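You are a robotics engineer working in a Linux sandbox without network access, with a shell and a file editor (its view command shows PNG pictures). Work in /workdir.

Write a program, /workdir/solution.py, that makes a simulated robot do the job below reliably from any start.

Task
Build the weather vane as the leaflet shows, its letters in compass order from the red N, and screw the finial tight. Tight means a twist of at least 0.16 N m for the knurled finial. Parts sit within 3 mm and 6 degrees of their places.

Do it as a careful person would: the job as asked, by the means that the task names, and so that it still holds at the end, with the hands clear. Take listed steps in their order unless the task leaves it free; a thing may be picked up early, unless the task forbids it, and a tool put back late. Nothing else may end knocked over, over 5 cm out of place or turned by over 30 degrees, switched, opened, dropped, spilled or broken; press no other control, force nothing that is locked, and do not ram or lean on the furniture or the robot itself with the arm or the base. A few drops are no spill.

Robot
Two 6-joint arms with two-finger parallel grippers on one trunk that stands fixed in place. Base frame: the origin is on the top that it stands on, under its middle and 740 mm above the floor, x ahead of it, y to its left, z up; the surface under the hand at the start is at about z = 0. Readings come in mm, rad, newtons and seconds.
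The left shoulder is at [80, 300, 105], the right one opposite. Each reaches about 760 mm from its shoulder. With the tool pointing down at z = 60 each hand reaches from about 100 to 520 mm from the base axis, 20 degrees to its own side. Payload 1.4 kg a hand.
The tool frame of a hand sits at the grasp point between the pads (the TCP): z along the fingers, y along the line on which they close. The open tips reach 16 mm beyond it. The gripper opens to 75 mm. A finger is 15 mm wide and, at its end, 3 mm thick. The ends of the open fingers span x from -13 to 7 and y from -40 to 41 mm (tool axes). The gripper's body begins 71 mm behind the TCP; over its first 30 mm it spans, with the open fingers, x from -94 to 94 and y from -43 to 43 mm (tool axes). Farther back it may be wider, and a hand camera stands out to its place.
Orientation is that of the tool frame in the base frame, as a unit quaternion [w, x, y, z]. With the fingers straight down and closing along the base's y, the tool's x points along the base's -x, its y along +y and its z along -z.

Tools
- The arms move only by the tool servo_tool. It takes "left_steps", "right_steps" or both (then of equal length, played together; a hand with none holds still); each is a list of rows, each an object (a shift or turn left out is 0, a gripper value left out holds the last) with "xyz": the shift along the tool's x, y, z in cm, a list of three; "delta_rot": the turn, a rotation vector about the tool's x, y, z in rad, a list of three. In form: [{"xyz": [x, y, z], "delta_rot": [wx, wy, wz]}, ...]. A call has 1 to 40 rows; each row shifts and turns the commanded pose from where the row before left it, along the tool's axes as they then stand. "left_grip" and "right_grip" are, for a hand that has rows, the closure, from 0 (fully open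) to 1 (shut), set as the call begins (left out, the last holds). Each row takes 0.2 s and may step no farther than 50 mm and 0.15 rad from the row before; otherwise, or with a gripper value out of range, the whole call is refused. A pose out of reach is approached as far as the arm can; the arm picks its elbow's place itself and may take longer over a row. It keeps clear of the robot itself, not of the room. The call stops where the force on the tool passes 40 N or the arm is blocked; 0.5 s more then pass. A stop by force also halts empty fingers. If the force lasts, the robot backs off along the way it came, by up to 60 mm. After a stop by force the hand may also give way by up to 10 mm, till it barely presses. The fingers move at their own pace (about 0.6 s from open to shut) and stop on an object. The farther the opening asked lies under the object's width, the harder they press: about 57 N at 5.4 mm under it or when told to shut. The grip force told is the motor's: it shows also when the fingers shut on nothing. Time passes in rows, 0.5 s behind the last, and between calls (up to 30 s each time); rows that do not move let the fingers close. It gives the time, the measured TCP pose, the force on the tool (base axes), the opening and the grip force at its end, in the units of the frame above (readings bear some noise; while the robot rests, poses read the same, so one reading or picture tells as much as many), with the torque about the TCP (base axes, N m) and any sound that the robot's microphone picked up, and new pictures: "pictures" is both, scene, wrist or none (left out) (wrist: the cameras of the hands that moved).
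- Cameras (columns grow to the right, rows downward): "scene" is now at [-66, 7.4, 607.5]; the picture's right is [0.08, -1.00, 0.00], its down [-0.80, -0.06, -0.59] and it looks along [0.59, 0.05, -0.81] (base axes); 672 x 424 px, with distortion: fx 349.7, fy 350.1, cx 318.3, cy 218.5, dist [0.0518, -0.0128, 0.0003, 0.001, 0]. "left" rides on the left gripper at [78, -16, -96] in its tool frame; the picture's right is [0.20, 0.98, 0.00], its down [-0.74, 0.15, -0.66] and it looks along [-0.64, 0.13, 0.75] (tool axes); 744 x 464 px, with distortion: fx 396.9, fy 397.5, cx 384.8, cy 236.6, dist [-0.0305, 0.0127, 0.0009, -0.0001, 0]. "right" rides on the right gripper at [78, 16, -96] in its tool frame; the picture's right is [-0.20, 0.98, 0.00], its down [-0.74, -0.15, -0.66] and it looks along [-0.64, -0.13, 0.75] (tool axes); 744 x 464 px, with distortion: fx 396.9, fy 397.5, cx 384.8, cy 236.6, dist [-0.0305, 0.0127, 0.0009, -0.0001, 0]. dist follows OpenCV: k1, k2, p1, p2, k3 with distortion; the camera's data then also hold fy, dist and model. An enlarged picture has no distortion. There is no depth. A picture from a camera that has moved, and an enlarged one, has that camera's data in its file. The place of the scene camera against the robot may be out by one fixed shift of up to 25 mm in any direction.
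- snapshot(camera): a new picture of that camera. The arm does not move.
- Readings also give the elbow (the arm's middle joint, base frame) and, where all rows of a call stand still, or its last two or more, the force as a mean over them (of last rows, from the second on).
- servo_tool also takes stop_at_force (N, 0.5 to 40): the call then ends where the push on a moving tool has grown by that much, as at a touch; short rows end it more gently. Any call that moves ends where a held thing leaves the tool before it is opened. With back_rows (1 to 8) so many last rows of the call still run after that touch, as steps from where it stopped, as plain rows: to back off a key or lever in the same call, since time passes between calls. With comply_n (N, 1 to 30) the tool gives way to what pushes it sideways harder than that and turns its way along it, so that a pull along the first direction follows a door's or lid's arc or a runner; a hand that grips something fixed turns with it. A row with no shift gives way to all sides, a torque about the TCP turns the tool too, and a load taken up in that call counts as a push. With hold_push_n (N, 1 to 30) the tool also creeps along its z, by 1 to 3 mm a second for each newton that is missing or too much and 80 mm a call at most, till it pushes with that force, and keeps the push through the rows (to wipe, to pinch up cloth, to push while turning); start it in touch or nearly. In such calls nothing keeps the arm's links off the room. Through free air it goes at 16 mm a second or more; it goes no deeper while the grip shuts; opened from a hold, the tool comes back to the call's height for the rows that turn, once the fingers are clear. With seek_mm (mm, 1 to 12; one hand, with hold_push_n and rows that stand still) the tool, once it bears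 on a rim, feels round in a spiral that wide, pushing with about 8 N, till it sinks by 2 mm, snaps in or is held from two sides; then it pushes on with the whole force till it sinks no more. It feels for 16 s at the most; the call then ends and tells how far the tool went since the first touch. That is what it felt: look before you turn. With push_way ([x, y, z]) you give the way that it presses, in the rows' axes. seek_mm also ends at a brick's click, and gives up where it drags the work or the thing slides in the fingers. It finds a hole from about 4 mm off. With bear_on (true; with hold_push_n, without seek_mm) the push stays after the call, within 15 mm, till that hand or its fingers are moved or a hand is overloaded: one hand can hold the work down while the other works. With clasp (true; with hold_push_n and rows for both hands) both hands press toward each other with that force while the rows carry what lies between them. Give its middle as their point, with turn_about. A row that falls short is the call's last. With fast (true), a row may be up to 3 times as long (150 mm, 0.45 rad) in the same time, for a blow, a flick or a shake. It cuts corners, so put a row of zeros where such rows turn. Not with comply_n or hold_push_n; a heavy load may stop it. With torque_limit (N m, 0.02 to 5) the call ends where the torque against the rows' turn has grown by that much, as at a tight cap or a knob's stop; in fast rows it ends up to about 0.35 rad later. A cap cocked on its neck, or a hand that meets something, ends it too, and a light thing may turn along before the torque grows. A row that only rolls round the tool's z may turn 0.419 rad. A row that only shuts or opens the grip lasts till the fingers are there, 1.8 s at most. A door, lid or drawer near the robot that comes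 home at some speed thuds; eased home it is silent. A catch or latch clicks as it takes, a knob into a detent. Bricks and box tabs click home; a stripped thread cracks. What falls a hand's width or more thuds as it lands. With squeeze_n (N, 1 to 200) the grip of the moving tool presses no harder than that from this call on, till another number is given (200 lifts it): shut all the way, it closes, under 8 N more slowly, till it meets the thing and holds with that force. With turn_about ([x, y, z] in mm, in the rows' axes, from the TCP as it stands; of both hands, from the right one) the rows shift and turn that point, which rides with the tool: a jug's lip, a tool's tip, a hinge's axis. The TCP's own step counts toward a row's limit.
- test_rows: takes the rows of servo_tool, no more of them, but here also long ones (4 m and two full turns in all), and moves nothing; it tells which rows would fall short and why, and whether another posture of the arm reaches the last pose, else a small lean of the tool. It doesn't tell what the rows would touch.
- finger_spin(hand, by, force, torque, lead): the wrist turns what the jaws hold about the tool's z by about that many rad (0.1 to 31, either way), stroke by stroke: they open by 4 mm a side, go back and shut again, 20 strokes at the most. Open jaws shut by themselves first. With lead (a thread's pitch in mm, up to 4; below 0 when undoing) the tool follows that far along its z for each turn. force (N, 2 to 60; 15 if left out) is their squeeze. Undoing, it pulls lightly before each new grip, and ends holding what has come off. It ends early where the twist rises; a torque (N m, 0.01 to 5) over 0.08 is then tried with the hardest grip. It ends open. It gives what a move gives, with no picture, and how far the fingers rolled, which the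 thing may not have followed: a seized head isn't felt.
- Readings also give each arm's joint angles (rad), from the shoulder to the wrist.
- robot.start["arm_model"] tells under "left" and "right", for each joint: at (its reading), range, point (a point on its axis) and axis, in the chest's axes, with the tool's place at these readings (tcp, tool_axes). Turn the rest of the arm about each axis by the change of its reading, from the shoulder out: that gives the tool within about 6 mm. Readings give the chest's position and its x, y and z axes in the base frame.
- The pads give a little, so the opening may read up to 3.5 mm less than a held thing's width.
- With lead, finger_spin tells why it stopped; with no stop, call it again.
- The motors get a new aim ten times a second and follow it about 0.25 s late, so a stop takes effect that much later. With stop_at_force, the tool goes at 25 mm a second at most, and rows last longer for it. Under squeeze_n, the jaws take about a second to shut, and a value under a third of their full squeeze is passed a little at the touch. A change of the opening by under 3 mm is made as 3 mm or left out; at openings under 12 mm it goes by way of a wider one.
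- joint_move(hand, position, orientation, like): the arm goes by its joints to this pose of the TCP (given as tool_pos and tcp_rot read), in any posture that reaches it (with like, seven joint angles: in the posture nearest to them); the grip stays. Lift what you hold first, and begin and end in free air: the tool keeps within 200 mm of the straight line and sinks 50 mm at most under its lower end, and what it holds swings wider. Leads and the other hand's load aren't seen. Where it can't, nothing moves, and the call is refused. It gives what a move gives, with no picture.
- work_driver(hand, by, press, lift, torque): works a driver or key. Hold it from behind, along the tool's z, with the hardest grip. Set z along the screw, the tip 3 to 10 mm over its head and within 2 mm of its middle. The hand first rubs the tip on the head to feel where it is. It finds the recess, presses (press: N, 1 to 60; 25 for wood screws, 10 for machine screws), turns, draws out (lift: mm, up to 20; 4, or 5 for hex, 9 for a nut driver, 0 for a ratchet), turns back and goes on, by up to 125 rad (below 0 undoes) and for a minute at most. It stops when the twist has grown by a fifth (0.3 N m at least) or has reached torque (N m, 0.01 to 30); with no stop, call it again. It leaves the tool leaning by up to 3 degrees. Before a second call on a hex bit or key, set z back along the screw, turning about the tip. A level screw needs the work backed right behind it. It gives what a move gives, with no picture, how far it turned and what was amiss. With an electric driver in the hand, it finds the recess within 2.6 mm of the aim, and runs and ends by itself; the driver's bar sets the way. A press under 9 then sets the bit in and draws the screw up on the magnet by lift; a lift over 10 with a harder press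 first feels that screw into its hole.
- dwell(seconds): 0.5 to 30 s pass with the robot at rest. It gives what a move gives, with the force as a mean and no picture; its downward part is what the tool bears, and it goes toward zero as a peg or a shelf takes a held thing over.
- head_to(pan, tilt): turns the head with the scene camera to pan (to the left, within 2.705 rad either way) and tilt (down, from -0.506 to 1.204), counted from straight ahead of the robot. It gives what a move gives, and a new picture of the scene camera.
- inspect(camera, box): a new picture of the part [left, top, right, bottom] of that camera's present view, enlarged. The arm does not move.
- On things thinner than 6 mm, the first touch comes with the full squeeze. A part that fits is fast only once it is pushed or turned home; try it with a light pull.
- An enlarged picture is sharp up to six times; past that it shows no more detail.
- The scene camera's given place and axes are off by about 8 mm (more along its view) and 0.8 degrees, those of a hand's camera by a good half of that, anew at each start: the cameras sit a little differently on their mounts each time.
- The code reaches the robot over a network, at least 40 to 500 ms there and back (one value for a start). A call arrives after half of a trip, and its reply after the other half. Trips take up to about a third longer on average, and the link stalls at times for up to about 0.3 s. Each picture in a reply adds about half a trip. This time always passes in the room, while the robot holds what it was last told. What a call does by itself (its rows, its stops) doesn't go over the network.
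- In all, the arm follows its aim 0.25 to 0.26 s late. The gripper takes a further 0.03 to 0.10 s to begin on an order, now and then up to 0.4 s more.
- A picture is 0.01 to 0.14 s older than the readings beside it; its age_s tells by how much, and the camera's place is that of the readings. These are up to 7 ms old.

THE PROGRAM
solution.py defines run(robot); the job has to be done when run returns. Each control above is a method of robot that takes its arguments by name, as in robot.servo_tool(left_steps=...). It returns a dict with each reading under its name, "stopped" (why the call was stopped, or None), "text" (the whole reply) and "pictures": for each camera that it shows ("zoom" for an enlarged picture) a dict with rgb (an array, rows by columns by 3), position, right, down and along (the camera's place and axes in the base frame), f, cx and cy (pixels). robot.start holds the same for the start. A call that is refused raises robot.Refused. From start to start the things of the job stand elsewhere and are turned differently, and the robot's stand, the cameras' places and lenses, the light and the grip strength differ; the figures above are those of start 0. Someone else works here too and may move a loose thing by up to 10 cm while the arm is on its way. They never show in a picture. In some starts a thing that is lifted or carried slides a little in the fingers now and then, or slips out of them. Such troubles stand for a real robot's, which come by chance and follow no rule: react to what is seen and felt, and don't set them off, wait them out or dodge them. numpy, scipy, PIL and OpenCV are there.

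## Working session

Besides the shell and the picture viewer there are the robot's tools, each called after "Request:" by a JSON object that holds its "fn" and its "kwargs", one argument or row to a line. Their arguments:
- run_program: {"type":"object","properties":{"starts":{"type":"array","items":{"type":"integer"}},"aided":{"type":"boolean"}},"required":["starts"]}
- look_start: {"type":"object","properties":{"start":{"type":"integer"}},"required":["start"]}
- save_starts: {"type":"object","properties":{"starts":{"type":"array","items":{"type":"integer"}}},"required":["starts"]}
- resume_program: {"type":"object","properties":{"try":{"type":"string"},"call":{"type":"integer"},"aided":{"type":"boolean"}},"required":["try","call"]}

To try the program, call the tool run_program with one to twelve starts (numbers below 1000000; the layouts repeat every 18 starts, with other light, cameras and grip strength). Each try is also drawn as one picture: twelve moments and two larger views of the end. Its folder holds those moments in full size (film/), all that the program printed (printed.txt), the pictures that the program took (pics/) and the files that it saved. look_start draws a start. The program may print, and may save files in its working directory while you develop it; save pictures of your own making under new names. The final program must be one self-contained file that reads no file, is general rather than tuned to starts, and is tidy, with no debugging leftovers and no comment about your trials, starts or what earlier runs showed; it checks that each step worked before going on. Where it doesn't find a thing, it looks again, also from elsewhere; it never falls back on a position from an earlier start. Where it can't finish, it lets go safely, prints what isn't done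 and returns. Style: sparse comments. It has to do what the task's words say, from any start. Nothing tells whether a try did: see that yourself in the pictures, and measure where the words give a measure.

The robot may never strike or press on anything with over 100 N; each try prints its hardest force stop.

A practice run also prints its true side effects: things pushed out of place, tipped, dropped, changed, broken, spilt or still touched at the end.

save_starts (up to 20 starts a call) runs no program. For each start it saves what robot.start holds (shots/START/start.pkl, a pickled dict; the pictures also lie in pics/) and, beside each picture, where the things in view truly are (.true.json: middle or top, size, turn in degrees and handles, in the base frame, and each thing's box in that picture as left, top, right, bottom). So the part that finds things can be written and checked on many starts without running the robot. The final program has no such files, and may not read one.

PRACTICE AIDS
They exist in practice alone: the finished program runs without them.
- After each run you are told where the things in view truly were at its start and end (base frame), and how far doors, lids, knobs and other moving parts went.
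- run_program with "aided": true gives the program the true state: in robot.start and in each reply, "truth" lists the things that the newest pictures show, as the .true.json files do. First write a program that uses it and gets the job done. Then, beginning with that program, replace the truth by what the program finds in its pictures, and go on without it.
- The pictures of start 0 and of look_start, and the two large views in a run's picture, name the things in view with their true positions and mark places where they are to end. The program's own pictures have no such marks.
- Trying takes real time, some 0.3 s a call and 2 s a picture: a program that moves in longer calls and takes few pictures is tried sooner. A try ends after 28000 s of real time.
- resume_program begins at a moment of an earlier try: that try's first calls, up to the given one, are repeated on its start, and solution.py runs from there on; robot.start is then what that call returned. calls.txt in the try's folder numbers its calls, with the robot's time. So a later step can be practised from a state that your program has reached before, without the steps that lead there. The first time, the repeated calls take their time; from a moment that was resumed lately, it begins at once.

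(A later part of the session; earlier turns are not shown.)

```bash
cd /workdir && cat src/e_fit.py src/f_rig.py
```

```text
# ---------------------------------------------------------------- fitting solids to pictures

class Frame:
    """A pose relative to a parent. With sigma (mm, then degrees; the parent's axes) a fit may move it."""

    def __init__(self, T, parent=None, sigma=None, solid=None):
        self.T, self.parent, self.solid = T, parent, solid
        self.expect(T, sigma)

    def expect(self, T, sigma):
        self.mean = T
        self.sigma = None if sigma is None else np.r_[sigma[:3], np.radians(sigma[3:])]

    def chain(self):
        return [self] + (self.parent.chain() if self.parent else [])

    def world(self):
        return self.parent.world() @ self.T if self.parent else self.T

    def offset(self):
        return np.r_[self.T[:3, 3] - self.mean[:3, 3], rotvec(self.T[:3, :3] @ self.mean[:3, :3].T)]


class View:
    """An undistorted picture, the frame of its camera, and the things that may block its sight."""

    def __init__(self, rgb, f, centre, frame, blockers=(), inner=0.5):
        self.rgb, self.f, self.centre, self.frame = rgb, f, np.asarray(centre, float), frame
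        self.blockers, self.inner = list(blockers), inner
        self.size = vec(rgb.shape[1], rgb.shape[0])
        self.smooth = cv2.GaussianBlur(rgb.astype(np.float32), (0, 0), 0.8)
        fine = np.linalg.norm(np.diff(self.smooth[::4], axis=1), axis=2)
        self.floor = max(1.2, 2.5 * float(np.median(fine)))
        self.maps = {}

    def pixels(self, C):
        return C[..., :2] / np.maximum(C[..., 2:], 1.0) * self.f + self.centre

    def project(self, P):
        return self.pixels(apply(inv(self.frame.world()), P))

    def ray(self, u):
        T = self.frame.world()
        return T[:3, 3], unit(np.insert((np.asarray(u) - self.centre) / self.f, 2, 1.0, -1)) @ T[:3, :3].T

    def on_level(self, u, z):
        o, d = self.ray(u)
        return o + d * (z - o[2]) / d[..., 2:]

    def inside(self, u, border=3):
        return ((u >= border) & (u < self.size - border)).all(-1)

    def edge_maps(self, scale):
        """Edge strength in eight directions, shrunk by scale and spread by a pixel."""
        if scale not in self.maps:
            small = cv2.resize(self.smooth, None, fx=1 / scale, fy=1 / scale, interpolation=cv2.INTER_AREA)
            gx, gy = cv2.Sobel(small, cv2.CV_32F, 1, 0) / 8, cv2.Sobel(small, cv2.CV_32F, 0, 1) / 8
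            xx, xy, yy = (gx * gx).sum(2), (gx * gy).sum(2), (gy * gy).sum(2)
            g = np.sqrt(xx + yy)
            angle = 0.5 * np.arctan2(2 * xy, xx - yy)
            ridge = np.clip(g / (cv2.GaussianBlur(g, (0, 0), 2.0) + 0.5 * self.floor) - 0.7, 0, 1)
            strength = ridge * g / (g + 1.5 * self.floor)
            maps = [cv2.GaussianBlur(cv2.dilate(strength * np.cos(angle - k * PI / 8) ** 8, np.ones((2, 2))),
                                     (0, 0), 0.7) for k in range(8)]
            self.maps[scale] = np.stack(maps).astype(np.float32)
        return self.maps[scale]


class Outline:
    """The edge points of one body that one view can see."""

    def __init__(self, view, body, others=(), most=500, self_hiding=True):
        solid, W, cam = body.solid, body.world(), view.frame.world()
        M = inv(cam) @ W
        eye = inv(M)[:3, 3]
        i, rim = solid.edges_from(eye)
        C = apply(M, solid.P[i])
        u = view.pixels(C)
        t = view.pixels(C + solid.tangent[i] @ M[:3, :3].T * 0.1) - u
        span = np.linalg.norm(t, axis=1) * np.maximum(C[:, 2], 1.0) / view.f * 10
        k = np.nonzero(view.inside(u) & (C[:, 2] > 20) & (span > 0.3))[0]
        share = max(1.0, len(k) / most)
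        k = k[(np.arange(int(len(k) / share)) * share).astype(int)]
        self.whole = float((solid.length[i[k]] * span[k]).sum()) * share
        if self_hiding and len(k):
            k = k[~solid.hides(eye, solid.P[i[k]], solid.owner[i[k]])]
        for other, grow in [(b, 0.2) for b in others if b is not body] + view.blockers:
            if len(k) and other is not body:
                O = inv(other.world())
                k = k[~other.solid.hides(apply(O, cam[:3, 3]), apply(O @ W, solid.P[i[k]]), grow=grow)]
        self.view, self.body = view, body
        self.P, self.u, self.rim = solid.P[i[k]], u[k], rim[k]
        t = t[k] / np.linalg.norm(t[k], axis=1)[:, None]
        self.normal = np.c_[-t[:, 1], t[:, 0]]
        outward = view.pixels(C[k] + (solid.na + solid.nb)[i[k]] @ M[:3, :3].T * 0.1) - self.u
        self.normal[(outward * self.normal).sum(1) < 0] *= -1
        self.mm = C[k, 2] / view.f
        self.weight = solid.length[i[k]] * span[k] * share * np.where(self.rim, 1.0, view.inner)
        self.shift = np.zeros(2)

    def scores(self, scale, reach):
        """How well the outline lies on edges, for every shift of up to reach cells either way."""
        maps = self.view.edge_maps(scale)
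        _, h, w = maps.shape
        k = np.round(np.arctan2(self.normal[:, 1], self.normal[:, 0]) / (PI / 8)).astype(int) % 8
        c = np.round((self.u + 0.5) / scale).astype(int)
        d = np.arange(-reach, reach + 1)
        x, y = np.clip(c[:, :1] + d, 0, w - 1), np.clip(c[:, 1:] + d, 0, h - 1)
        found = maps.ravel()[((k * h)[:, None] + y)[:, :, None] * w + x[:, None, :]]
        return np.tensordot(self.weight.astype(np.float32), found, 1)

    def match(self, reach_mm):
        """Finds for each point the likeliest edge along its normal."""
        view, n = self.view, self.normal
        if not len(n):
            self.target, self.found = np.zeros(0), np.zeros(0)
            return
        reach = max(2.0, reach_mm / float(np.median(self.mm)))
        s = np.arange(-math.ceil(reach) - 2, math.ceil(reach) + 3, dtype=np.float32)
        t = np.c_[n[:, 1], -n[:, 0]]
        line = (self.u + self.shift)[:, None] + n[:, None] * s[:, None]

        def colours(side):
            grid = (line + t[:, None] * side).astype(np.float32)
            return cv2.remap(view.smooth, grid[..., 0], grid[..., 1], cv2.INTER_LINEAR, borderMode=cv2.BORDER_REPLICATE)

        a, b, c = colours(-1.5), colours(0.0), colours(1.5)
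        mean = (a + b + c) / 3
        g = np.linalg.norm(mean[:, 2:] - mean[:, :-2], axis=2) / 2
        across = np.linalg.norm(a - c, axis=2)[:, 2:-2] / 3
        lo, mid, hi = g[:, :-2], g[:, 1:-1], g[:, 2:]
        peak = (mid >= lo) & (mid > hi) & (mid > view.floor) & (across < 0.55 * mid + 0.3 * view.floor)
        worth = peak * mid / (mid + 4 * view.floor) * np.exp(-(s[2:-2] / reach) ** 2)
        r, j = np.arange(len(n)), worth.argmax(1)
        lo, mid, hi = lo[r, j], mid[r, j], hi[r, j]
        fine = np.clip(0.5 * (lo - hi) / np.minimum(lo - 2 * mid + hi, -1e-6), -0.5, 0.5)
        self.target = ((self.u + self.shift) * n).sum(1) + s[2:-2][j] + fine
        self.found = peak[r, j] * mid / (mid + 1.5 * view.floor)

    def misses(self):
        """Distances (mm) from the matched edges, with the points and their gradients in the world."""
        cam = self.view.frame.world()
        X = apply(self.body.world(), self.P)
        C = apply(inv(cam), X)
        r = ((self.view.pixels(C) * self.normal).sum(1) - self.target) * self.mm
        g = np.c_[self.normal, -(self.normal * C[:, :2]).sum(1) / C[:, 2]]
        return r, X, g @ cam[:3, :3].T

    def support(self):
        """The share of the outline that lies on an edge."""
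        if not len(self.P):
            return 0.0
        r = self.misses()[0]
        good = (self.found > 0) * np.exp(-(r / (0.3 + 0.9 * self.mm)) ** 4)
        return float((good * self.weight).sum() / self.weight.sum())


class Fit:
    """Moves the free frames till the edges of the bodies lie on the edges in the views."""

    def __init__(self, views, bodies, search=0.0, reaches=(2.5, 1.8, 1.2, 0.8, 0.6), most=500, pairs=None, others=(), loose=None):
        self.before = {frame: frame.T for frame in loose or {}}
        for frame in self.before:
            frame.expect(frame.T, loose[frame])
        self.pairs = pairs or [(v, b) for v in views for b in bodies]
        frames = [f for v, b in self.pairs for f in v.frame.chain() + b.chain() if f.sigma is not None]
        self.frames = list(dict.fromkeys(frames))
        for k, reach in enumerate(reaches):
            self.outlines = [Outline(v, b, list(bodies) + list(others), most) for v, b in self.pairs]
            if k == 0 and search:
                self.find_shifts(search)
            for o in self.outlines:
                o.match(reach)
            if k == 0 and search:
                self.step(None)
            for _ in range(3):
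                self.step(reach)
        for frame in self.before:
            frame.expect(frame.T, None)

    def undo(self):
        for frame, T in self.before.items():
            frame.T = T

    def find_shifts(self, search):
        """Bodies that can only move together against a camera are looked for together."""
        groups = {}
        for o in self.outlines:
            if len(o.P) > 5:
                apart = set(o.view.frame.chain()) ^ set(o.body.chain())
                loose = frozenset(f for f in apart if f.sigma is not None and f.sigma[:3].max() > 1.5)
                if loose:
                    groups.setdefault((o.view, loose), []).append(o)
        for group in groups.values():
            mm = float(np.median(np.concatenate([o.mm for o in group])))
            scale = int(np.clip(round(max(0.55, search / 25) / mm), 1, 6))
            reach = max(2, int(search / mm / scale))
            d = np.arange(-reach, reach + 1)
            total = sum(o.scores(scale, reach) for o in group) * (1 - 0.12 * (d ** 2 + d[:, None] ** 2) / reach ** 2)
            y, x = np.unravel_index(total.argmax(), total.shape)
            for o in group:
                o.shift = vec(d[x], d[y]) * scale

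    def step(self, reach):
        n = 6 * len(self.frames)
        H, b = np.zeros((n, n)), np.zeros(n)
        worlds = [f.world() for f in self.frames]
        for o in self.outlines:
            if not len(o.P):
                continue
            r, X, g = o.misses()
            w = o.weight * o.found / 12.0 / (0.1 ** 2 + (0.35 * o.mm) ** 2)
            if reach:
                w = w / (1 + (r / (0.25 * reach + 0.4 * o.mm)) ** 2) ** 2
            J = np.zeros((len(r), n))
            for k, (f, W) in enumerate(zip(self.frames, worlds)):
                sign = (f in o.body.chain()) - (f in o.view.frame.chain())
                if sign:
                    J[:, 6 * k:6 * k + 3] = sign * g @ W[:3, :3]
                    J[:, 6 * k + 3:6 * k + 6] = sign * np.cross(X - W[:3, 3], g) @ W[:3, :3]
            H += J.T @ (J * w[:, None])
            b += J.T @ (w * r)
        for k, f in enumerate(self.frames):
            A = np.kron(np.eye(2), f.T[:3, :3]) / f.sigma[:, None]
            H[6 * k:6 * k + 6, 6 * k:6 * k + 6] += A.T @ A
            b[6 * k:6 * k + 6] += A.T @ (f.offset() / f.sigma)
        self.H = H
        if n:
            d = -np.linalg.solve(H, b)
            for k, f in enumerate(self.frames):
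                f.T = f.T @ pose(d[6 * k:6 * k + 3], rot(d[6 * k + 3:6 * k + 6]))

    def support(self, body=None, view=None):
        chosen = [o for o in self.outlines if body in (None, o.body) and view in (None, o.view)]
        total = sum(o.weight.sum() for o in chosen)
        return sum(o.support() * o.weight.sum() for o in chosen) / total if total else 0.0

    def seen(self, body=None, view=None):
        """Length (mm) of outline in sight."""
        return sum(o.weight.sum() for o in self.outlines if body in (None, o.body) and view in (None, o.view))

    def doubt(self, body, point, against=None):
        """Covariance of where a point of a body lies, in the world or against another frame."""
        X = apply(body.world(), point)
        J = np.zeros((3, len(self.H)))
        for k, f in enumerate(self.frames):
            sign = (f in body.chain()) - (against is not None and f in against.chain())
            W = f.world()
            J[:, 6 * k:6 * k + 3] = sign * W[:3, :3]
            J[:, 6 * k + 3:6 * k + 6] = sign * np.cross(W[:3, :3].T, X - W[:3, 3]).T
        return J @ np.linalg.solve(self.H, J.T)


# ---------------------------------------------------------------- driving the robot

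class Trouble(Exception):
    """A step did not work out."""


FRICTION = vec(9, 20, 22, 23, 15, 13) / 1000
SIDE_STEP = vec(10, 12, 14, 20, 20, 20) / 1000
OPEN = 75.0
LINKS = [Solid([lathe([(r, -r), (r, length + r * 0.8)], 10)], step=200) for r, length in ((50, UPPER), (50, FORE), (42, WRIST), (45, 55))]


def camera_pose(picture):
    U, _, V = np.linalg.svd(np.c_[picture['right'], picture['down'], picture['along']])
    return pose(picture['position'], U @ V)


def frame_along(a, b):
    z = unit(b - a)
    x = unit(np.cross(z, (0.3, 0.5, 0.81)))
    return pose(a, np.c_[x, np.cross(z, x), z])


class Arm:
    """One arm. Postures given to it are true ones; it allows for its own reading error and for joint friction."""

    def __init__(self, rig, hand):
        self.rig, self.hand = rig, hand
        self.frame = Frame(pose())
        self.fingers = [Frame(pose(), self.frame, solid=FINGERS[s]) for s in (1, -1)]
        self.body = Frame(pose(), self.frame, solid=BODIES[hand])
        self.links = [Frame(pose(), solid=s) for s in LINKS]
        self.errors, self.held, self.width = [], None, 0.0
        self.lag, self.way = {1: FRICTION.copy(), -1: -FRICTION}, np.zeros(6)
        self.update()
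        self.order = self.read.copy()
        self.mount = Frame(inv(fk(hand, self.read)) @ camera_pose(rig.robot.start['pictures'][hand]), self.frame)

    def update(self):
        reply, hand, s = self.rig.reply, self.hand, SIDE[self.hand]
        a = reply[hand + '_joint angles']
        T = fk(hand, vec(-s * a[0], a[1], a[3], a[4], -s * (a[5] - PI / 2), -s * a[6]))
        self.read = ik(hand, pose(reply[hand + '_tool_pos'], T[:3, :3]))
        self.opening = float(reply[hand + '_gripper_width'])
        self.q = self.read + self.error(self.read)
        shoulder, elbow, wrist, H, self.frame.T = arm_points(hand, self.q)
        self.frame.expect(self.frame.T, None)
        for finger, side in zip(self.fingers, (1, -1)):
            finger.T = pose((0, side * self.opening / 2, 0))
        joints = [shoulder, elbow, wrist, H[:3, 3], apply(H, (-55, 0, 0))]
        for link, a, b in zip(self.links, joints, joints[1:]):
            link.T = frame_along(a, b)

    def error(self, q):
        """True minus read joint angles, from the nearest postures at which the hand's camera told them."""
        if not self.errors:
            return np.zeros_like(q)
        at, error = map(np.array, zip(*self.errors))
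        w = 1 / (((q[..., None, :] - at) ** 2).sum(-1) + 1e-3) ** 2
        return w @ error / (w.sum(-1, keepdims=True) + 0.3)

    def learn(self):
        """Takes the fitted pose of the hand as the true one."""
        self.errors = [e for e in self.errors if norm(e[0] - self.read) > 0.3]
        self.errors.append((self.read, ik(self.hand, self.frame.T) - self.read))
        self.update()

    def orders(self, path, speed):
        """Joint orders, one a row, that lead through the true postures of path."""
        path = np.array(path)
        path = np.vstack([self.read, path - self.error(path - self.error(path))])
        dense = np.vstack([path[:1]] + [joint_line(a, b, 3.0)[1:] for a, b in zip(path, path[1:])])
        T = fk(self.hand, dense)
        steps = np.maximum(np.linalg.norm(np.diff(T[:, :3, 3], axis=0), axis=1), 230 * np.linalg.norm(np.diff(dense, axis=0), axis=1))
        along = np.r_[0, np.cumsum(steps + 1e-6)]
        n = int(along[-1] / (0.2 * speed) * 1.2) + 2
        pace = np.minimum(np.minimum(np.arange(1, n + 1) / 2, np.arange(n, 0, -1) / 3.5), 1)
        at = np.r_[0, np.cumsum(pace)] / pace.sum() * along[-1]
        Q = np.array([np.interp(at, along, column) for column in dense.T]).T
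        out, mark = [], Q[0]
        for k in range(1, n + 1):
            ahead = Q[min(n, k + 1)] - mark
            moving = abs(ahead) > 0.003
            self.way = np.where(moving, np.sign(ahead), self.way)
            mark = np.where(moving, Q[k], mark)
            out.append(Q[k] + np.where(self.way > 0, self.lag[1], np.where(self.way < 0, self.lag[-1], 0)))
        return out, Q

    def rows(self, orders):
        """Rows that take the commanded pose through joint orders, within the limits of a row."""
        rows = []
        for q in orders:
            shift, turn = apart(fk(self.hand, self.order), fk(self.hand, q))
            T = fk(self.hand, np.linspace(self.order, q, int(max(shift / 46, turn / 0.14)) + 2))
            rows += [{'xyz': (d[:3, 3] / 10).tolist(), 'delta_rot': rotvec(d[:3, :3]).tolist()} for d in inv(T[:-1]) @ T[1:]]
            self.order = q
        return rows

    def send(self, rows, **options):
        for k in range(0, len(rows), 40):
            self.rig.call('servo_tool', **{self.hand + '_steps': rows[k:k + 40]}, **options)
            if self.rig.reply['stopped']:
                why = self.rig.reply['stopped']
                note('STOP', self.rig.reply['text'][:500])  #dbg
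                self.order, self.way = self.read.copy(), np.zeros(6)
                self.sync()
                raise Trouble(f'the {self.hand} arm was stopped: {why}')

    def follow(self, path, speed=160.0, learn=0.0, **options):
        """With learn, so much of how far the joints then trail their orders is taken for friction from now on."""
        orders, Q = self.orders(path, speed)
        self.send(self.rows(orders), **options)
        sure = abs(Q - Q[-1]).max(0) > 0.006
        note('move', self.hand, (self.read - Q[-1]) * 1000, (self.order - self.read) * 1000, self.way, fk(self.hand, self.read)[:3, 3] - fk(self.hand, Q[-1])[:3, 3])  #dbg
        for way, lag in self.lag.items():
            lag += learn * np.clip(self.order - self.read - lag, -0.015, 0.015) * (sure & (self.way == way))

    def line(self, *poses):
        """Postures along straight lines from where the hand is through poses."""
        poses = (self.frame.T,) + poses
        steps = [between(A, B, int(max(np.divide(apart(A, B), (8, 0.04)))) + 1)[1:] for A, B in zip(poses, poses[1:])]
        return ik(self.hand, np.concatenate(steps))

    def come(self, T, way_in, speed=45.0):
        """Arrives at T along the vector way_in, after a side step that gives each joint's friction a known sense."""
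        path = ik(self.hand, between(shifted(T, -way_in), T, 4))
        moves = path[-1] - path[0]
        sense = np.where(abs(moves) > 0.003, np.sign(moves), vec(1, 1, 1, -1, 1, 1))
        self.follow([path[0] - sense * np.maximum(0, SIDE_STEP - abs(moves)), *path], speed, learn=1.0)

    def go_on(self, T):
        """Carries the last move on to T, with the joints' friction as it stands."""
        self.send(self.rows(self.order + np.linspace(0, 1, 4)[1:, None] * (ik(self.hand, T) - self.q)))

    def sync(self):
        """Makes the commanded pose a known one."""
        T = fk(self.hand, self.order)
        x, y, z, w = Rot.from_matrix(T[:3, :3]).as_quat().tolist()
        try:
            self.rig.call('joint_move', hand=self.hand, position=T[:3, 3].tolist(), orientation=[w, x, y, z],
                          like=[float(a) for a in self.rig.reply[self.hand + '_joint angles']])
        except self.rig.robot.Refused:
            note('sync refused')  #dbg
            pass

    def take(self, part, T, width):
        part.T, part.parent, self.held, self.width = T, self.frame, part, width

    def load(self):
        return None if self.held is None else np.c_[apply(self.held.T, self.held.kind.balls[:, :3]), self.held.kind.balls[:, 3]]

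    def balls(self, Q=None):
        centres, radii = arm_balls(self.hand, self.q[None] if Q is None else Q)
        return np.c_[centres.reshape(-1, 3), np.tile(radii, len(centres))]

    def jaws(self, opening, squeeze=200.0):
        return {} if opening is None else {self.hand + '_grip': float(np.clip(1 - opening / OPEN, 0, 1)), 'squeeze_n': squeeze}

    def grip(self, opening, squeeze=200.0):
        self.send([{'xyz': [0, 0, 0]}] * (1 if opening else 3), **self.jaws(opening, squeeze))


class Rig:
    """The robot's arms and cameras."""

    def __init__(self, robot):
        self.robot, self.reply = robot, robot.start
        self.arms = {hand: Arm(self, hand) for hand in SIDE}
        self.lenses = {name: dict(robot.start['pictures'][name]) for name in ('scene', 'left', 'right')}
        self.head = Frame(camera_pose(self.lenses['scene']))
        self.scene = Frame(pose(), self.head)

    def call(self, tool, **arguments):
        reply = getattr(self.robot, tool)(**arguments)
        if 'left_tool_pos' in reply:
            self.reply = reply
            for arm in self.arms.values():
                arm.update()
        return reply

    def turn_head(self, pan, tilt):
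        self.head.T = camera_pose(self.call('head_to', pan=pan, tilt=tilt)['pictures']['scene'])

    def frame_of(self, camera):
        return self.scene if camera == 'scene' else self.arms[camera].mount

    def pixels(self, camera, P):
        """Where points of the world fall in a camera's plain picture."""
        lens, C = self.lenses[camera], apply(inv(self.frame_of(camera).world()), P)
        x = C[..., :2] / np.maximum(C[..., 2:], 10.0)
        r2 = np.minimum((x * x).sum(-1, keepdims=True), 2.0)
        return x * (1 + lens['dist'][0] * r2 + lens['dist'][1] * r2 ** 2) * lens['f'] + (lens['cx'], lens['cy'])

    def size(self, camera):
        return vec(*self.lenses[camera]['rgb'].shape[1::-1])

    def enlarge(self, camera, middle, half):
        """The view of a box about a pixel, at least half pixels wide and high to either side."""
        size = self.size(camera)
        half = size * np.clip((half / size).max(), 1 / 12, 0.5)
        middle = np.clip(middle, half, size - half)
        picture = self.call('inspect', camera=camera, box=[int(round(x)) for x in (*(middle - half), *(middle + half))])['pictures']['zoom']
        blockers = []
        for hand, arm in self.arms.items():
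            blockers += [(f, 1.0) for f in arm.fingers] if hand == camera else [(f, 2.0) for f in arm.fingers + [arm.body] + arm.links]
        return View(picture['rgb'], picture['f'], (picture['cx'], picture['cy']), self.frame_of(camera), blockers)

    def look(self, camera, P, spare):
        """The view that just takes in points, with some mm to spare."""
        u = np.clip(self.pixels(camera, P), 0, self.size(camera))
        distance = np.linalg.norm(P - self.frame_of(camera).world()[:3, 3], axis=1).min()
        return self.enlarge(camera, (u.min(0) + u.max(0)) / 2, np.ptp(u, axis=0) / 2 + spare / distance * self.lenses[camera]['f'])
```

```bash
cd /workdir && cat src/g_find.py src/h_bench.py
```

```text
# ---------------------------------------------------------------- finding things

FLAT = (15, 15, 0.7, 0.4, 0.4, 15)
LOOSE = (15, 15, 5, 20, 20, 20)
WIDE_REACHES = (6, 4.5, 3, 2, 1.4, 1.0)


class Thing(Frame):
    def __init__(self, kind, T):
        super().__init__(T, solid=kind.solid)
        self.kind, self.quality, self.proud = kind, 0.0, 0.0
        self.checked = self.disturbed = False

    def balls(self):
        return np.c_[apply(self.world(), self.kind.balls[:, :3]), self.kind.balls[:, 3]]

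    def middle(self):
        return apply(self.world(), self.solid.centre)

    def leans(self):
        up = self.world()[2, :3]
        if self.kind in ROUND:
            return min(abs(math.acos(up[2] * 0.99999) - math.acos(R[2, 2] * 0.99999)) for R in self.kind.rests) > 0.2
        return min(norm(up - R[2]) for R in self.kind.rests) > 0.3

    def attach(self, parent):
        self.T, self.parent = self.world() if parent is None else inv(parent.world()) @ self.world(), parent
        self.expect(self.T, None)


def resting(kind, R, place):
    """The pose with attitude R that touches the table and has its middle over a place."""
    P = kind.solid.points @ R.T
    return pose(np.r_[(place - R @ kind.solid.centre)[:2], -P[:, 2].min()], R)


def stitch(views, f=1000.0):
    """One view from several enlargements of the same camera."""
    low = np.min([-v.centre / v.f for v in views], 0) * f
    size = (np.max([(v.size - 1 - v.centre) / v.f for v in views], 0) * f - low).astype(int)
    rgb = np.zeros((size[1], size[0], 3), np.uint8)
    for v in views:
        k = f / v.f
        cv2.warpAffine(v.rgb, np.c_[k * np.eye(2), -k * v.centre - low], tuple(size), rgb, cv2.INTER_LINEAR, cv2.BORDER_TRANSPARENT)
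    return View(rgb, f, -low, views[0].frame, views[0].blockers)


class Sight:
    """A view of the table, with its pixels sorted by their colour against the table's."""

    def __init__(self, view, wall):
        self.view, self.plain, self.tried = view, {}, {}
        log = np.log(view.smooth + 8)
        small = cv2.resize(log, None, fx=1 / 8, fy=1 / 8, interpolation=cv2.INTER_AREA)
        y, x = np.indices(small.shape[:2]) * 8.0 + 3.5
        T = view.frame.world()
        rays = np.dstack([(np.dstack([x, y]) - view.centre) / view.f, np.ones_like(x)]) @ T[:3, :3].T
        P = T[:3, 3] - rays * T[2, 3] / np.minimum(rays[..., 2:], -0.01)
        x, y = P[..., 0], abs(P[..., 1])
        table = (x > 40) & (x < wall + 25) & (y < 590) & (np.hypot(x, y) > 88) & ((x > 102) | (y < 192))
        pixels = small[table] if table.any() else small.reshape(-1, 3)
        level = np.median(pixels[pixels.sum(1) >= np.percentile(pixels.sum(1), 40)], 0) + 0 * small
        for tolerance in (0.2, 0.12, 0.08, 0.06):
            d = small - level
            bare = ((abs(d.mean(2)) < tolerance) & (np.ptp(d, axis=2) < 0.6 * tolerance) & table).astype(np.float32)
            level = (cv2.GaussianBlur(bare[..., None] * small, (0, 0), 9) + 0.003 * level) / (cv2.GaussianBlur(bare, (0, 0), 9)[..., None] + 0.003)
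        sides = P[ndimage.binary_opening(bare > 0, iterations=2), 1]
        if len(sides):
            table &= (P[..., 1] > sides.min() - 10) & (P[..., 1] < sides.max() + 10)
        size = log.shape[1::-1]
        r, g, b = np.moveaxis(log - cv2.resize(level.astype(np.float32), size), 2, 0)
        light, red, yellow = (r + g) / 2, r - g, g - b
        warm = red - 0.15 * yellow
        self.table = cv2.resize(table.astype(np.uint8), size) & (view.rgb.max(2) > 0)
        for frame, _ in view.blockers:
            for C in [apply(inv(T) @ frame.world(), piece.points) for piece in frame.solid.pieces]:
                if C[:, 2].min() > 5:
                    cv2.fillConvexPoly(self.table, cv2.convexHull(view.pixels(C).astype(np.int32)), 0)
        self.colours = {'dark': (light < -0.85) & (abs(red) < 0.3) & (yellow < 0.9), 'green': (light < -0.5) & (red < -0.07),
                        'red': red > 0.8, 'copper': (warm > 0.32) & (red < 0.85), 'brass': (yellow > 0.55) & (warm < 0.11) & (red > 0.08) & (light > -1.3),
                        'wood': (yellow > 0.18) & (abs(warm - 0.2) < 0.09) & (light > -1.4),
                        'steel': (yellow + 0.3 * light < -0.065) & (light > -1.1) & (abs(red) < 0.13)}

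    def mask(self, balls, spare=1.5):
        out = np.zeros(self.table.shape, np.uint8)
        C = apply(inv(self.view.frame.world()), balls[:, :3])
        for u, z, r in zip(self.view.pixels(C), C[:, 2], balls[:, 3]):
            if z > 2 * r and abs(u).max() < 1e4:
                cv2.circle(out, (int(u[0]), int(u[1])), int((r + spare) / z * self.view.f) + 1, 1, -1)
        return out > 0

    def free(self, colour, known, hidden):
        """Where a colour shows that known things don't explain; from some sides copper looks like wood."""
        def masked(things, spare):
            return self.mask(np.vstack([hidden] + [t.balls() for t in things]), spare)

        paint = self.colours[colour] | (self.colours['wood'] & ~masked(known, 4) if colour == 'copper' else False)
        return paint & (self.table > 0) & ~masked([t for t in known if t.kind.colour != 'wood'], 1.5)

    def silhouettes(self, colour):
        """A view that shows only where a colour is."""
        if colour not in self.plain:
            mask = cv2.medianBlur(self.colours[colour].astype(np.uint8) * 200, 7)
            self.plain[colour] = View(np.dstack([mask] * 3), self.view.f, self.view.centre, self.view.frame, self.view.blockers, 0.0)
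        return self.plain[colour]

    def mm(self, u):
        return norm(self.view.on_level(u, 15) - self.view.frame.world()[:3, 3]) / self.view.f

    def seeds(self, free, blur, count):
        """The middles of the largest patches in a mask."""
        mm = 4 * self.mm(self.view.size / 2)
        small = cv2.resize(free.astype(np.float32), None, fx=0.25, fy=0.25, interpolation=cv2.INTER_AREA)
        density = cv2.GaussianBlur(small, (0, 0), blur / mm) - cv2.GaussianBlur(small, (0, 0), 3 * blur / mm)
        peaks = np.argwhere((density >= ndimage.maximum_filter(density, int(2.5 * blur / mm) | 1)) & (density > 0.05))
        return [p[::-1] * 4.0 + 1.5 for p in sorted(peaks, key=lambda p: -density[tuple(p)])[:count]]

    def fill(self, thing, others=()):
        """The share of a thing's visible body that has its colour."""
        P, eye = apply(thing.world(), core_of(thing.kind)), self.view.frame.world()[:3, 3]
        seen = self.view.inside(self.view.project(P))
        for other in list(others) + [f for f, _ in self.view.blockers]:
            O = inv(other.world())
            seen &= ~other.solid.hides(apply(O, eye), apply(O, P), grow=0.5)
        u = self.view.project(P[seen]).round().astype(int)
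        colours = [thing.kind.colour] + ['wood'] * (thing.kind is FISH)
        return float(np.any([self.colours[c][u[:, 1], u[:, 0]] for c in colours], 0).mean()) if len(u) else 0.0

    def guesses(self, kind, seed, free, attitudes):
        """The poses near a seed, one for each of the best attitudes, whose body lies on its colour and outline on edges."""
        view, mm, size = self.view, self.mm(seed), kind.solid.radius
        yaws = np.arange(0, 2 * PI, min(0.26, 8 / size))
        poses = []
        for R in attitudes:
            T = resting(kind, R, np.zeros(3))
            place = view.on_level(seed, apply(T, kind.solid.centre)[2]) * (1, 1, 0)
            upright = abs(R[2, 2]) > 0.999
            poses.append(pose(place, rz(yaws[yaws < (kind.period if upright else 2 * PI)])) @ T)
        poses = np.concatenate(poses)
        scale = max(1, round(max(1.3, size / 45) / mm))
        reach = int(min(0.75 * size, 60) / mm / scale) + 2
        paint = cv2.resize(free.astype(np.float32), None, fx=1 / scale, fy=1 / scale, interpolation=cv2.INTER_AREA)
        cells = ((view.project(apply(poses, core_of(kind))) + 0.5) / scale).astype(int)

        def painted(cells, d, paint):
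            x = np.clip(cells[..., :1] + d, 0, paint.shape[1] - 1)
            y = np.clip(cells[..., 1:] + d, 0, paint.shape[0] - 1)
            return paint[y[..., None], x[..., None, :]].mean(-3)

        d = np.arange(-reach, reach + 1)
        soft = cv2.GaussianBlur(paint, (0, 0), 1.2)
        rough = np.concatenate([painted(cells[k:k + 200], d[::3], soft).max((1, 2)) for k in range(0, len(cells), 200)])
        found = []
        for k in np.argsort(-rough)[:70]:
            thing = Thing(kind, poses[k])
            outline = Outline(view, thing, most=140)
            if len(outline.P) > 10:
                around = ((outline.u + outline.normal * (1.5 / mm + 1.5 * scale))[outline.rim] + 0.5) / scale
                score = (outline.scores(scale, reach) / outline.weight.sum() + 0.35 * painted(cells[k], d, paint)
                         - 0.35 * painted(around.astype(int), d, paint))
                y, x = np.unravel_index(score.argmax(), score.shape)
                middle = thing.middle()
                shift = view.on_level(view.project(middle) + vec(d[x], d[y]) * scale, middle[2]) - middle
                found.append((score.max(), shifted(poses[k], shift)))
        return [T for _, T in sorted(found, key=lambda f: -f[0])]

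    def judge(self, thing, others, sigma, reaches=WIDE_REACHES, search=0.0):
        """Fits a thing to the view and rates the result."""
        falls = thing.kind.leans and others is not None
        near = [o for o in others or [] if o is not thing]
        if falls:
            settle(thing, self.view.frame.world()[:3, 3], near)
        pivot = Frame(pose(thing.middle()), sigma=sigma)
        thing.attach(pivot)
        if thing.kind.colour in ('wood', 'green'):
            Fit([self.silhouettes(thing.kind.colour)], [thing], reaches=reaches[:-1], most=160, others=near)
            reaches = reaches[-2:]
        fit = Fit([self.view], [thing], search, reaches, 160, others=near)
        thing.attach(None)
        if falls:
            settle(thing, self.view.frame.world()[:3, 3], near)
            fit = Fit([self.view], [thing], reaches=reaches[-2:], most=160, others=near, loose={thing: (3, 3, 0.2, 0.5, 0.5, 2)})
        thing.quality = self.quality(fit.outlines[0], near)
        return thing

    def quality(self, outline, others):
        shown = outline.weight.sum() / max(outline.whole, 1.0)
        return outline.support() * min(1.0, 0.6 + 0.65 * self.fill(outline.body, others)) * min(1.0, 0.4 + 1.5 * shown)

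    def rate(self, thing, free, others):
        """A thing's quality, less for colour that it leaves unexplained and for leaning on nothing."""
        u, mm = self.view.project(thing.middle()), self.mm(self.view.project(thing.middle()))
        r = (thing.solid.radius + 40) / mm
        low, high = np.clip(u - r, 0, self.view.size - 2).astype(int), np.clip(u + r, 2, self.view.size).astype(int)
        paint = free[low[1]:high[1], low[0]:high[0]]
        shape = np.ones(paint.shape, np.uint8)
        for piece in thing.solid.pieces:
            cv2.fillConvexPoly(shape, cv2.convexHull((self.view.project(apply(thing.world(), piece.points)) - low).round().astype(np.int32)), 0)
        away = np.minimum(cv2.distanceTransform(shape, cv2.DIST_L2, 3), 1e3) * mm
        spill = 6 if thing.kind.colour == 'steel' else 3
        rating = thing.quality * (0.55 + 0.45 * paint[away < spill].sum() / (paint[away < 26].sum() + 1))
        if thing.leans():
            balls = thing.balls()
            gap = min([ball_gaps(balls[None, :, :3], balls[:, 3], o.balls()).min() for o in others] + [FAR])
            rating -= 0.02 if gap < 8 else 0.15
        return rating if paint[away < 2].sum() > 0.2 * (away < 0.5).sum() else 0.0

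    def best(self, kind, seed, free, others, leaning):
        """Ratings and poses for a thing of a kind near a seed, the likeliest first."""
        attitudes, sigma = (kind.leans, LOOSE) if leaning else (kind.rests, FLAT if kind not in (FISH, CUP) else (15, 15, 1.5, 3, 3, 15))
        things = [self.judge(Thing(kind, T), others, sigma) for T in self.guesses(kind, seed, free, attitudes)[:12 if leaning else 6]]
        found = sorted([(self.rate(t, free, others), t) for t in things], key=lambda f: -f[0])
        rng = np.random.default_rng(0)
        for k in range(16 if leaning and found and found[0][0] > 0.3 else 0):
            start = found[k % 2 % len(found)][1]
            thing = self.judge(Thing(kind, turning(rot(rng.normal(0, 0.2, 3)), start.middle()) @ start.T), others, sigma)
            found = sorted(found + [(self.rate(thing, free, others), thing)], key=lambda f: -f[0])
        return found

    def hunt(self, kinds, known, hidden, leaning, least):
        """Looks for things of one colour among the patches that no known thing explains; best matches first."""
        kinds, found = list(kinds), []
        while kinds:
            free = self.free(kinds[0].colour, known + found, hidden)
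            options = []
            for seed in self.seeds(free, 8.0, 2 * len(kinds) + 3):
                near = [t for t in known + found if norm(self.view.project(t.middle()) - seed) * self.mm(seed) < t.solid.radius + 140]
                for key in [(kind, way, *(seed // 8), len(near)) for kind in dict.fromkeys(kinds) for way in {False, leaning}]:
                    if key not in self.tried:
                        self.tried[key] = self.best(key[0], seed, free, near, key[1])[:1]
                    options += [(self.rate(thing, free, near), thing) for _, thing in self.tried[key]]
            rating, thing = max(options, key=lambda o: o[0], default=(0, None))
            if rating < least:
                break
            thing.quality = rating
            found.append(thing)
            kinds.remove(thing.kind)
        return found


def settle(thing, eye, others):
    """Slides a thing along the line of sight till it lies on the table or on other things."""
    away = unit(thing.middle() - eye)
    P = apply(thing.T, thing.solid.P[::5])
    slide = -P[:, 2].min() / away[2]
    near = [(inv(o.world()), piece) for o in others if o.kind.colour in ('wood', 'green') for piece in o.solid.pieces
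            if norm(apply(o.world(), piece.centre) - thing.middle()) < piece.radius + thing.solid.radius]
    for back in np.arange(0, 50, 2.0):
        if all(piece.depth(apply(T, P + (slide - back) * away)).min() > -1.0 for T, piece in near):
            thing.T = shifted(thing.T, (slide - back) * away)
            return


def core_of(kind):
    """Some points spread through the body of a kind."""
    balls = kind.balls[kind.balls[:, 2] < 60]
    return balls[np.linspace(0, len(balls) - 1, min(len(balls), 40)).astype(int), :3]


def find_wall(view):
    """How far ahead the table ends."""
    x, y = grid(np.arange(560, 1000, 4.0), np.linspace(-420, -60, 13))
    u = np.clip(view.project(np.c_[x, y, 0 * x]), 0, view.size - 1).astype(int)
    level = np.median(view.smooth[u[:, 1], u[:, 0], 2].reshape(-1, 13), 1)
    return float(x[::13][np.argmax(level[:-3] - level[3:]) + 1])


def find_leaflet(view, wall):
    found = []
    for x, y, yaw in zip(*grid(wall - vec(200, 260), np.arange(-450, 560, 80), np.arange(-15, 16, 3) * DEG)):
        thing = Thing(LEAFLET, pose((x, y, 0), rz(yaw)))
        outline = Outline(view, thing, most=150, self_hiding=False)
        if len(outline.P) > 10:
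            score = outline.scores(2, 12)
            j, i = np.unravel_index(score.argmax(), score.shape)
            middle = thing.middle()
            thing.T = shifted(thing.T, view.on_level(view.project(middle) + vec(i - 12, j - 12) * 2, middle[2]) - middle)
            found.append((score.max(), thing))
    best = [t for _, t in sorted(found, key=lambda f: -f[0])[:8]]
    for thing in best:
        thing.expect(thing.T, (30, 30, 2, 0.3, 2, 8))
        thing.quality = Fit([view], [thing], reaches=(14, 10, 7, 5, 3), most=200).support()
        thing.expect(thing.T, None)
    return max(best, key=lambda t: t.quality)


def letters_in(sight, T, kinds):
    """The letters that stand in the sockets of a rack at pose T."""
    options = [(sight.judge(Thing(kind, T @ pose(seat, ry(0.04))), None, (4, 4, 1, 2, 2, 3), WIDE_REACHES[2:], 7), k)
               for kind in kinds for k, seat in enumerate(RACK_SEATS)]
    found = {}
    for thing, k in sorted(options, key=lambda o: -o[0].quality):
        if thing.quality > 0.42 and k not in found and all(t.kind is not thing.kind for t in found.values()):
            found[k] = thing
    return list(found.values())


def find_racks(sight, known, hidden, kinds):
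    """Both racks, and the letters in the one that holds them."""
    cell = 4.0
    x, y = np.mgrid[0:800:cell, -600:600:cell]
    u = sight.view.project(np.dstack([x, y, 0 * x + 8])).astype(np.float32)
    wood = cv2.remap((sight.colours['wood'] * sight.table * ~sight.mask(hidden)).astype(np.float32), u[..., 0], u[..., 1], cv2.INTER_LINEAR)
    yaws, spots = np.arange(0, 180, 2) * DEG, np.dstack([*np.mgrid[-36:37, -36:37] * cell, np.zeros((73, 73))])
    boards = [np.clip((vec(54, 129, 9) - abs(spots @ rz(yaw))).min(2) / cell, 0, 1) for yaw in yaws]
    cover = np.array([cv2.filter2D(wood, -1, board / board.sum(), borderType=cv2.BORDER_CONSTANT) for board in boards])
    found = []
    for _ in range(2):
        k, i, j = np.unravel_index(cover.argmax(), cover.shape)
        if cover[k, i, j] > 0.5:
            racks = [sight.judge(Thing(CUP_RACK, pose((x[i, j], y[i, j], 0), rz(yaws[k] + turn))), known, FLAT) for turn in (0, PI)]
            letters, rack = max(((letters_in(sight, r.T, kinds), r) for r in racks), key=lambda o: sum(t.quality for t in o[0]) + o[1].quality)
            found += [sight.judge(Thing(LETTER_RACK, rack.T), letters, FLAT) if letters else rack] + letters
        cover[:, np.hypot(x - x[i, j], y - y[i, j]) < 100] = 0
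    return found


def calibrate_scene(view, things, search):
    """Corrects the scene camera by the arms' base plates and by things that stand flat on the table."""
    plates = [Frame(pose(BASE[hand]), sigma=(30, 30, 0.1, 0.1, 0.1, 2), solid=BASE_PLATE) for hand in SIDE]
    for plate_frame in plates:
        Fit([view], [plate_frame], search, (3, 2, 1.5))
    for thing in things:
        thing.expect(pose(thing.T[:3, 3] * (1, 1, 0), rz(heading(thing.T[:3, 0]))), (40, 40, 0.3, 0.1, 0.1, 10))
    view.frame.expect(pose(), (15, 15, 15, 1, 1, 1))
    for slack in (8, 2, 0.5):
        for plate_frame in plates:
            plate_frame.expect(plate_frame.mean, (slack, slack, 0.1, 0.1, 0.1, slack / 4))
        Fit([view], plates + things, reaches=(slack / 3 + 2, 1.5), most=200)
    for frame in things + [view.frame]:
        frame.expect(frame.T, None)


# ---------------------------------------------------------------- what is known about the table

PARK = {hand: vec(1.75 * s, 0.1, 1.15, 1.35, 0, 0) for hand, s in SIDE.items()}
BASES = np.vstack([POLE[:2]] + [beads(BASE[hand] + (0, s * y, 0), BASE[hand] + (0, s * y, z), r)
                                for hand, s in SIDE.items() for y, z, r in ((-70, 1, 48), (0, 160, 62), (60, 260, 70))])
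STANDING_KINDS = HUB3, HUB4, LONG_SLEEVE, BRASS_SLEEVE, LETTER_RACK, CUP_RACK
FAMILIES = [HUB4, LONG_SLEEVE, LONG_SLEEVE], [FISH], [FINIAL, BRASS_SLEEVE, *LETTERS[1:]], LETTERS[:1], [HUB3, CUP, CUP, CUP]
SHIFTING, SEATED = (1.5, 1.5, 0.01, 0.01, 0.01, 0.01), (0.3, 0.3, 0.5, 1.2, 1.2, 4)


class Bench:
    def __init__(self, rig):
        self.rig, self.things, self.foot, self.wall, self.sight = rig, [], Thing(FOOT, pose()), 700.0, None

    def on(self, host):
        return sorted((t for t in self.things if t.parent is host), key=lambda t: t.T[2, 3])

    def obstacles(self, arm, without=(), alone=False, extra=()):
        """What an arm has to keep clear of; alone takes the other arm to be out of the way."""
        other = self.rig.arms[OTHER[arm.hand]]
        big = [POLE, beads(BASE[other.hand], BASE[other.hand] + 130 * EZ, 62)] + [other.balls()] * (not alone)
        return Obstacles(np.vstack([t.balls() for t in self.things if t not in without and not (t is arm.held and t.parent)] + list(extra)), np.vstack(big), self.wall)

    def table_view(self):
        rig = self.rig
        u = np.clip(rig.pixels('scene', np.array([(x, y, 0) for x in (50, 730) for y in (-560, 560)])), 0, rig.size('scene'))
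        low, high = u.min(0), u.max(0)
        half = rig.size('scene') / 2 * rig.lenses['scene']['f'] / 1100
        counts = np.ceil((high - low - 12) / (2 * half - 12)).astype(int)
        return stitch([rig.enlarge('scene', vec(x, y), half) for x, y in zip(*grid(*map(np.linspace, low + half, high - half, counts)))])

    def missing(self, kinds):
        kinds = list(kinds)
        for thing in self.things:
            if thing.kind in kinds:
                kinds.remove(thing.kind)
        return kinds

    def hunt(self, sight, hidden):
        for leaning, least in ((False, 0.66), (True, 0.45)):
            for kinds in FAMILIES:
                self.things += sight.hunt(self.missing(kinds), self.things, hidden, leaning, least)

    def find_foot(self, sight):
        view, foot = sight.view, self.foot
        for seed in sight.seeds(sight.colours['green'] & (sight.table > 0) & ~sight.mask(self.leaflet_balls()), 30, 1):
            foot.T = pose(view.on_level(seed, 12) * (1, 1, 0))
            Fit([sight.silhouettes('green')], [foot], search=25, reaches=WIDE_REACHES, loose={foot: (30, 30, 20, 1.2, 1.2, 1)})
            foot.quality = Fit([view], [foot], reaches=(2.5, 1.5, 1), loose={foot: (9, 9, 9, 1.2, 1.2, 1)}).support()

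    def leaflet_balls(self):
        return np.vstack([BASES] + [t.balls() for t in self.things if t.kind is LEAFLET])

    def survey(self):
        whole = self.rig.enlarge('scene', vec(0, 0), self.rig.size('scene'))
        view = self.table_view()
        keep_survey(whole, view)  #dbg
        self.interpret(whole, view)

    def interpret(self, whole, view):
        """Finds everything on the table, and corrects the scene camera by it."""
        self.things = [self.foot]
        self.find_foot(Sight(view, 760))
        calibrate_scene(view, [self.foot], 45)
        self.wall = find_wall(whole)
        self.sight = Sight(view, self.wall)
        self.things.append(find_leaflet(whole, self.wall))
        self.things += find_racks(self.sight, self.things, BASES, LETTERS)
        self.hunt(self.sight, BASES)
        flat = [t for t in self.things if t is self.foot or t.kind in STANDING_KINDS and t.T[2, 2] > 0.999 and t.quality > 0.55]
        pixels = {t: view.project(t.middle()) for t in self.things if t not in flat}
        calibrate_scene(view, flat, 4)
        for thing, u in pixels.items():
            thing.T = shifted(thing.T, view.on_level(u, thing.middle()[2]) - thing.middle())
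        for thing in flat:
            thing.T = pose(thing.T[:3, 3] * (1, 1, 0), rz(heading(thing.T[:3, 0])))
        for thing in self.things:
            thing.checked = thing in flat or thing.kind in LETTERS
        show('survey', [view], self.things)  #dbg

    def review(self):
        """Checks what is known against new pictures, forgets what has gone, and hunts for what is missing."""
        view, foot = self.table_view(), self.foot
        self.sight = sight = Sight(view, self.wall)
        if sight.fill(foot, self.things[1:]) < 0.8 or Fit([view], [foot], reaches=(2, 1.2), others=self.things, loose={foot: SHIFTING}).support() < 0.5:
            self.find_foot(sight)
            foot.T = pose(view.on_level(view.project(foot.T[:3, 3]), 0))
            Fit([view], [foot], reaches=(3, 2, 1.2), others=self.things, loose={foot: SHIFTING})
        close = self.rig.look('scene', apply(foot.T, np.vstack([ring(110, z, 8) for z in (80, 260)])), 10)
        for part in self.on(foot):
            if part.kind in (HUB3, HUB4, FISH):
                self.find_turn(part, [close], PI)
        for thing in [t for t in self.things[2:] if t.parent is None or isinstance(t.parent, Thing) and not t.checked]:
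            others = [t for t in self.things if t is not thing and norm(t.middle() - thing.middle()) < 400]
            fit = Fit([close if thing.parent else view], [thing], 4, (2.5, 1.8, 1.2), 200, others=others, loose={thing: (2, 2, 0.5, 1, 1, 2)})
            shown = fit.seen() > 0.35 * fit.outlines[0].whole
            note('review', thing.kind.name, fit.support(), shown, sight.fill(thing, others))  #dbg
            if shown and (fit.support() < 0.42 or not thing.parent and sight.fill(thing, others) < 0.25):
                self.things.remove(thing)
            elif thing.parent:
                thing.checked = True
            elif shown:
                thing.disturbed = False
            fit.undo()
        if sum(t.kind.colour == 'wood' for t in self.things) < 2:
            self.things = [t for t in self.things if t.kind.colour != 'wood']
            self.things += find_racks(sight, self.things, BASES, self.missing(LETTERS))
        for rack in [t for t in self.things if t.kind is LETTER_RACK]:
            self.things += letters_in(sight, rack.T, self.missing(LETTERS))
        self.hunt(sight, BASES)
        show('review', [view], self.things)  #dbg

    def mounted(self, part):
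        """A part of the vane with what bears it, and how far a fit may move each of them."""
        bodies = part.chain()
        for ring_part in bodies[-2:-1]:
            if ring_part.kind is not FINIAL:
                ring_part.T = pose(SEATS[self.on(self.foot).index(ring_part)] * EZ, rz(heading(ring_part.T[:3, 0])))
        return bodies, {body: SHIFTING if body is self.foot else SEATED for body in bodies}

    def find_turn(self, part, views, span):
        """Finds how a part, with what it carries, is turned on the mast."""
        start, bodies, scores = part.T, [part] + self.on(part), []
        others = [t for t in self.things if t.parent and t not in bodies] + [self.foot]
        turns_tried = np.arange(-span, span + 0.01, 0.045)
        reds = [(view, np.log(view.smooth[..., 0] + 8) - np.log(view.smooth[..., 1] + 8) > 0.8) for view in views]
        for turn in turns_tried:
            part.T = start @ pose(R=rz(turn))
            outlines = [Outline(view, body, others, 90, body is part) for view in views for body in bodies]
            score = sum(o.scores(max(1, round(0.9 / np.median(o.mm))), 2).max() for o in outlines if len(o.P) > 3)
            score /= sum(o.weight.sum() for o in outlines) + 30
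            for (view, red), letter in [(r, b) for r in reds for b in bodies if b.kind.colour == 'red']:
                u = np.clip(view.project(letter.balls()[:, :3]), 0, view.size - 1).astype(int)
                score += 0.1 * red[u[:, 1], u[:, 0]].mean()
            scores.append(score * (1 - 0.04 * abs(turn)))
        part.T = start @ pose(R=rz(turns_tried[np.argmax(scores)]))
        note('turn', part.kind.name, turns_tried[np.argmax(scores)] / DEG, max(scores), np.median(scores))  #dbg
```

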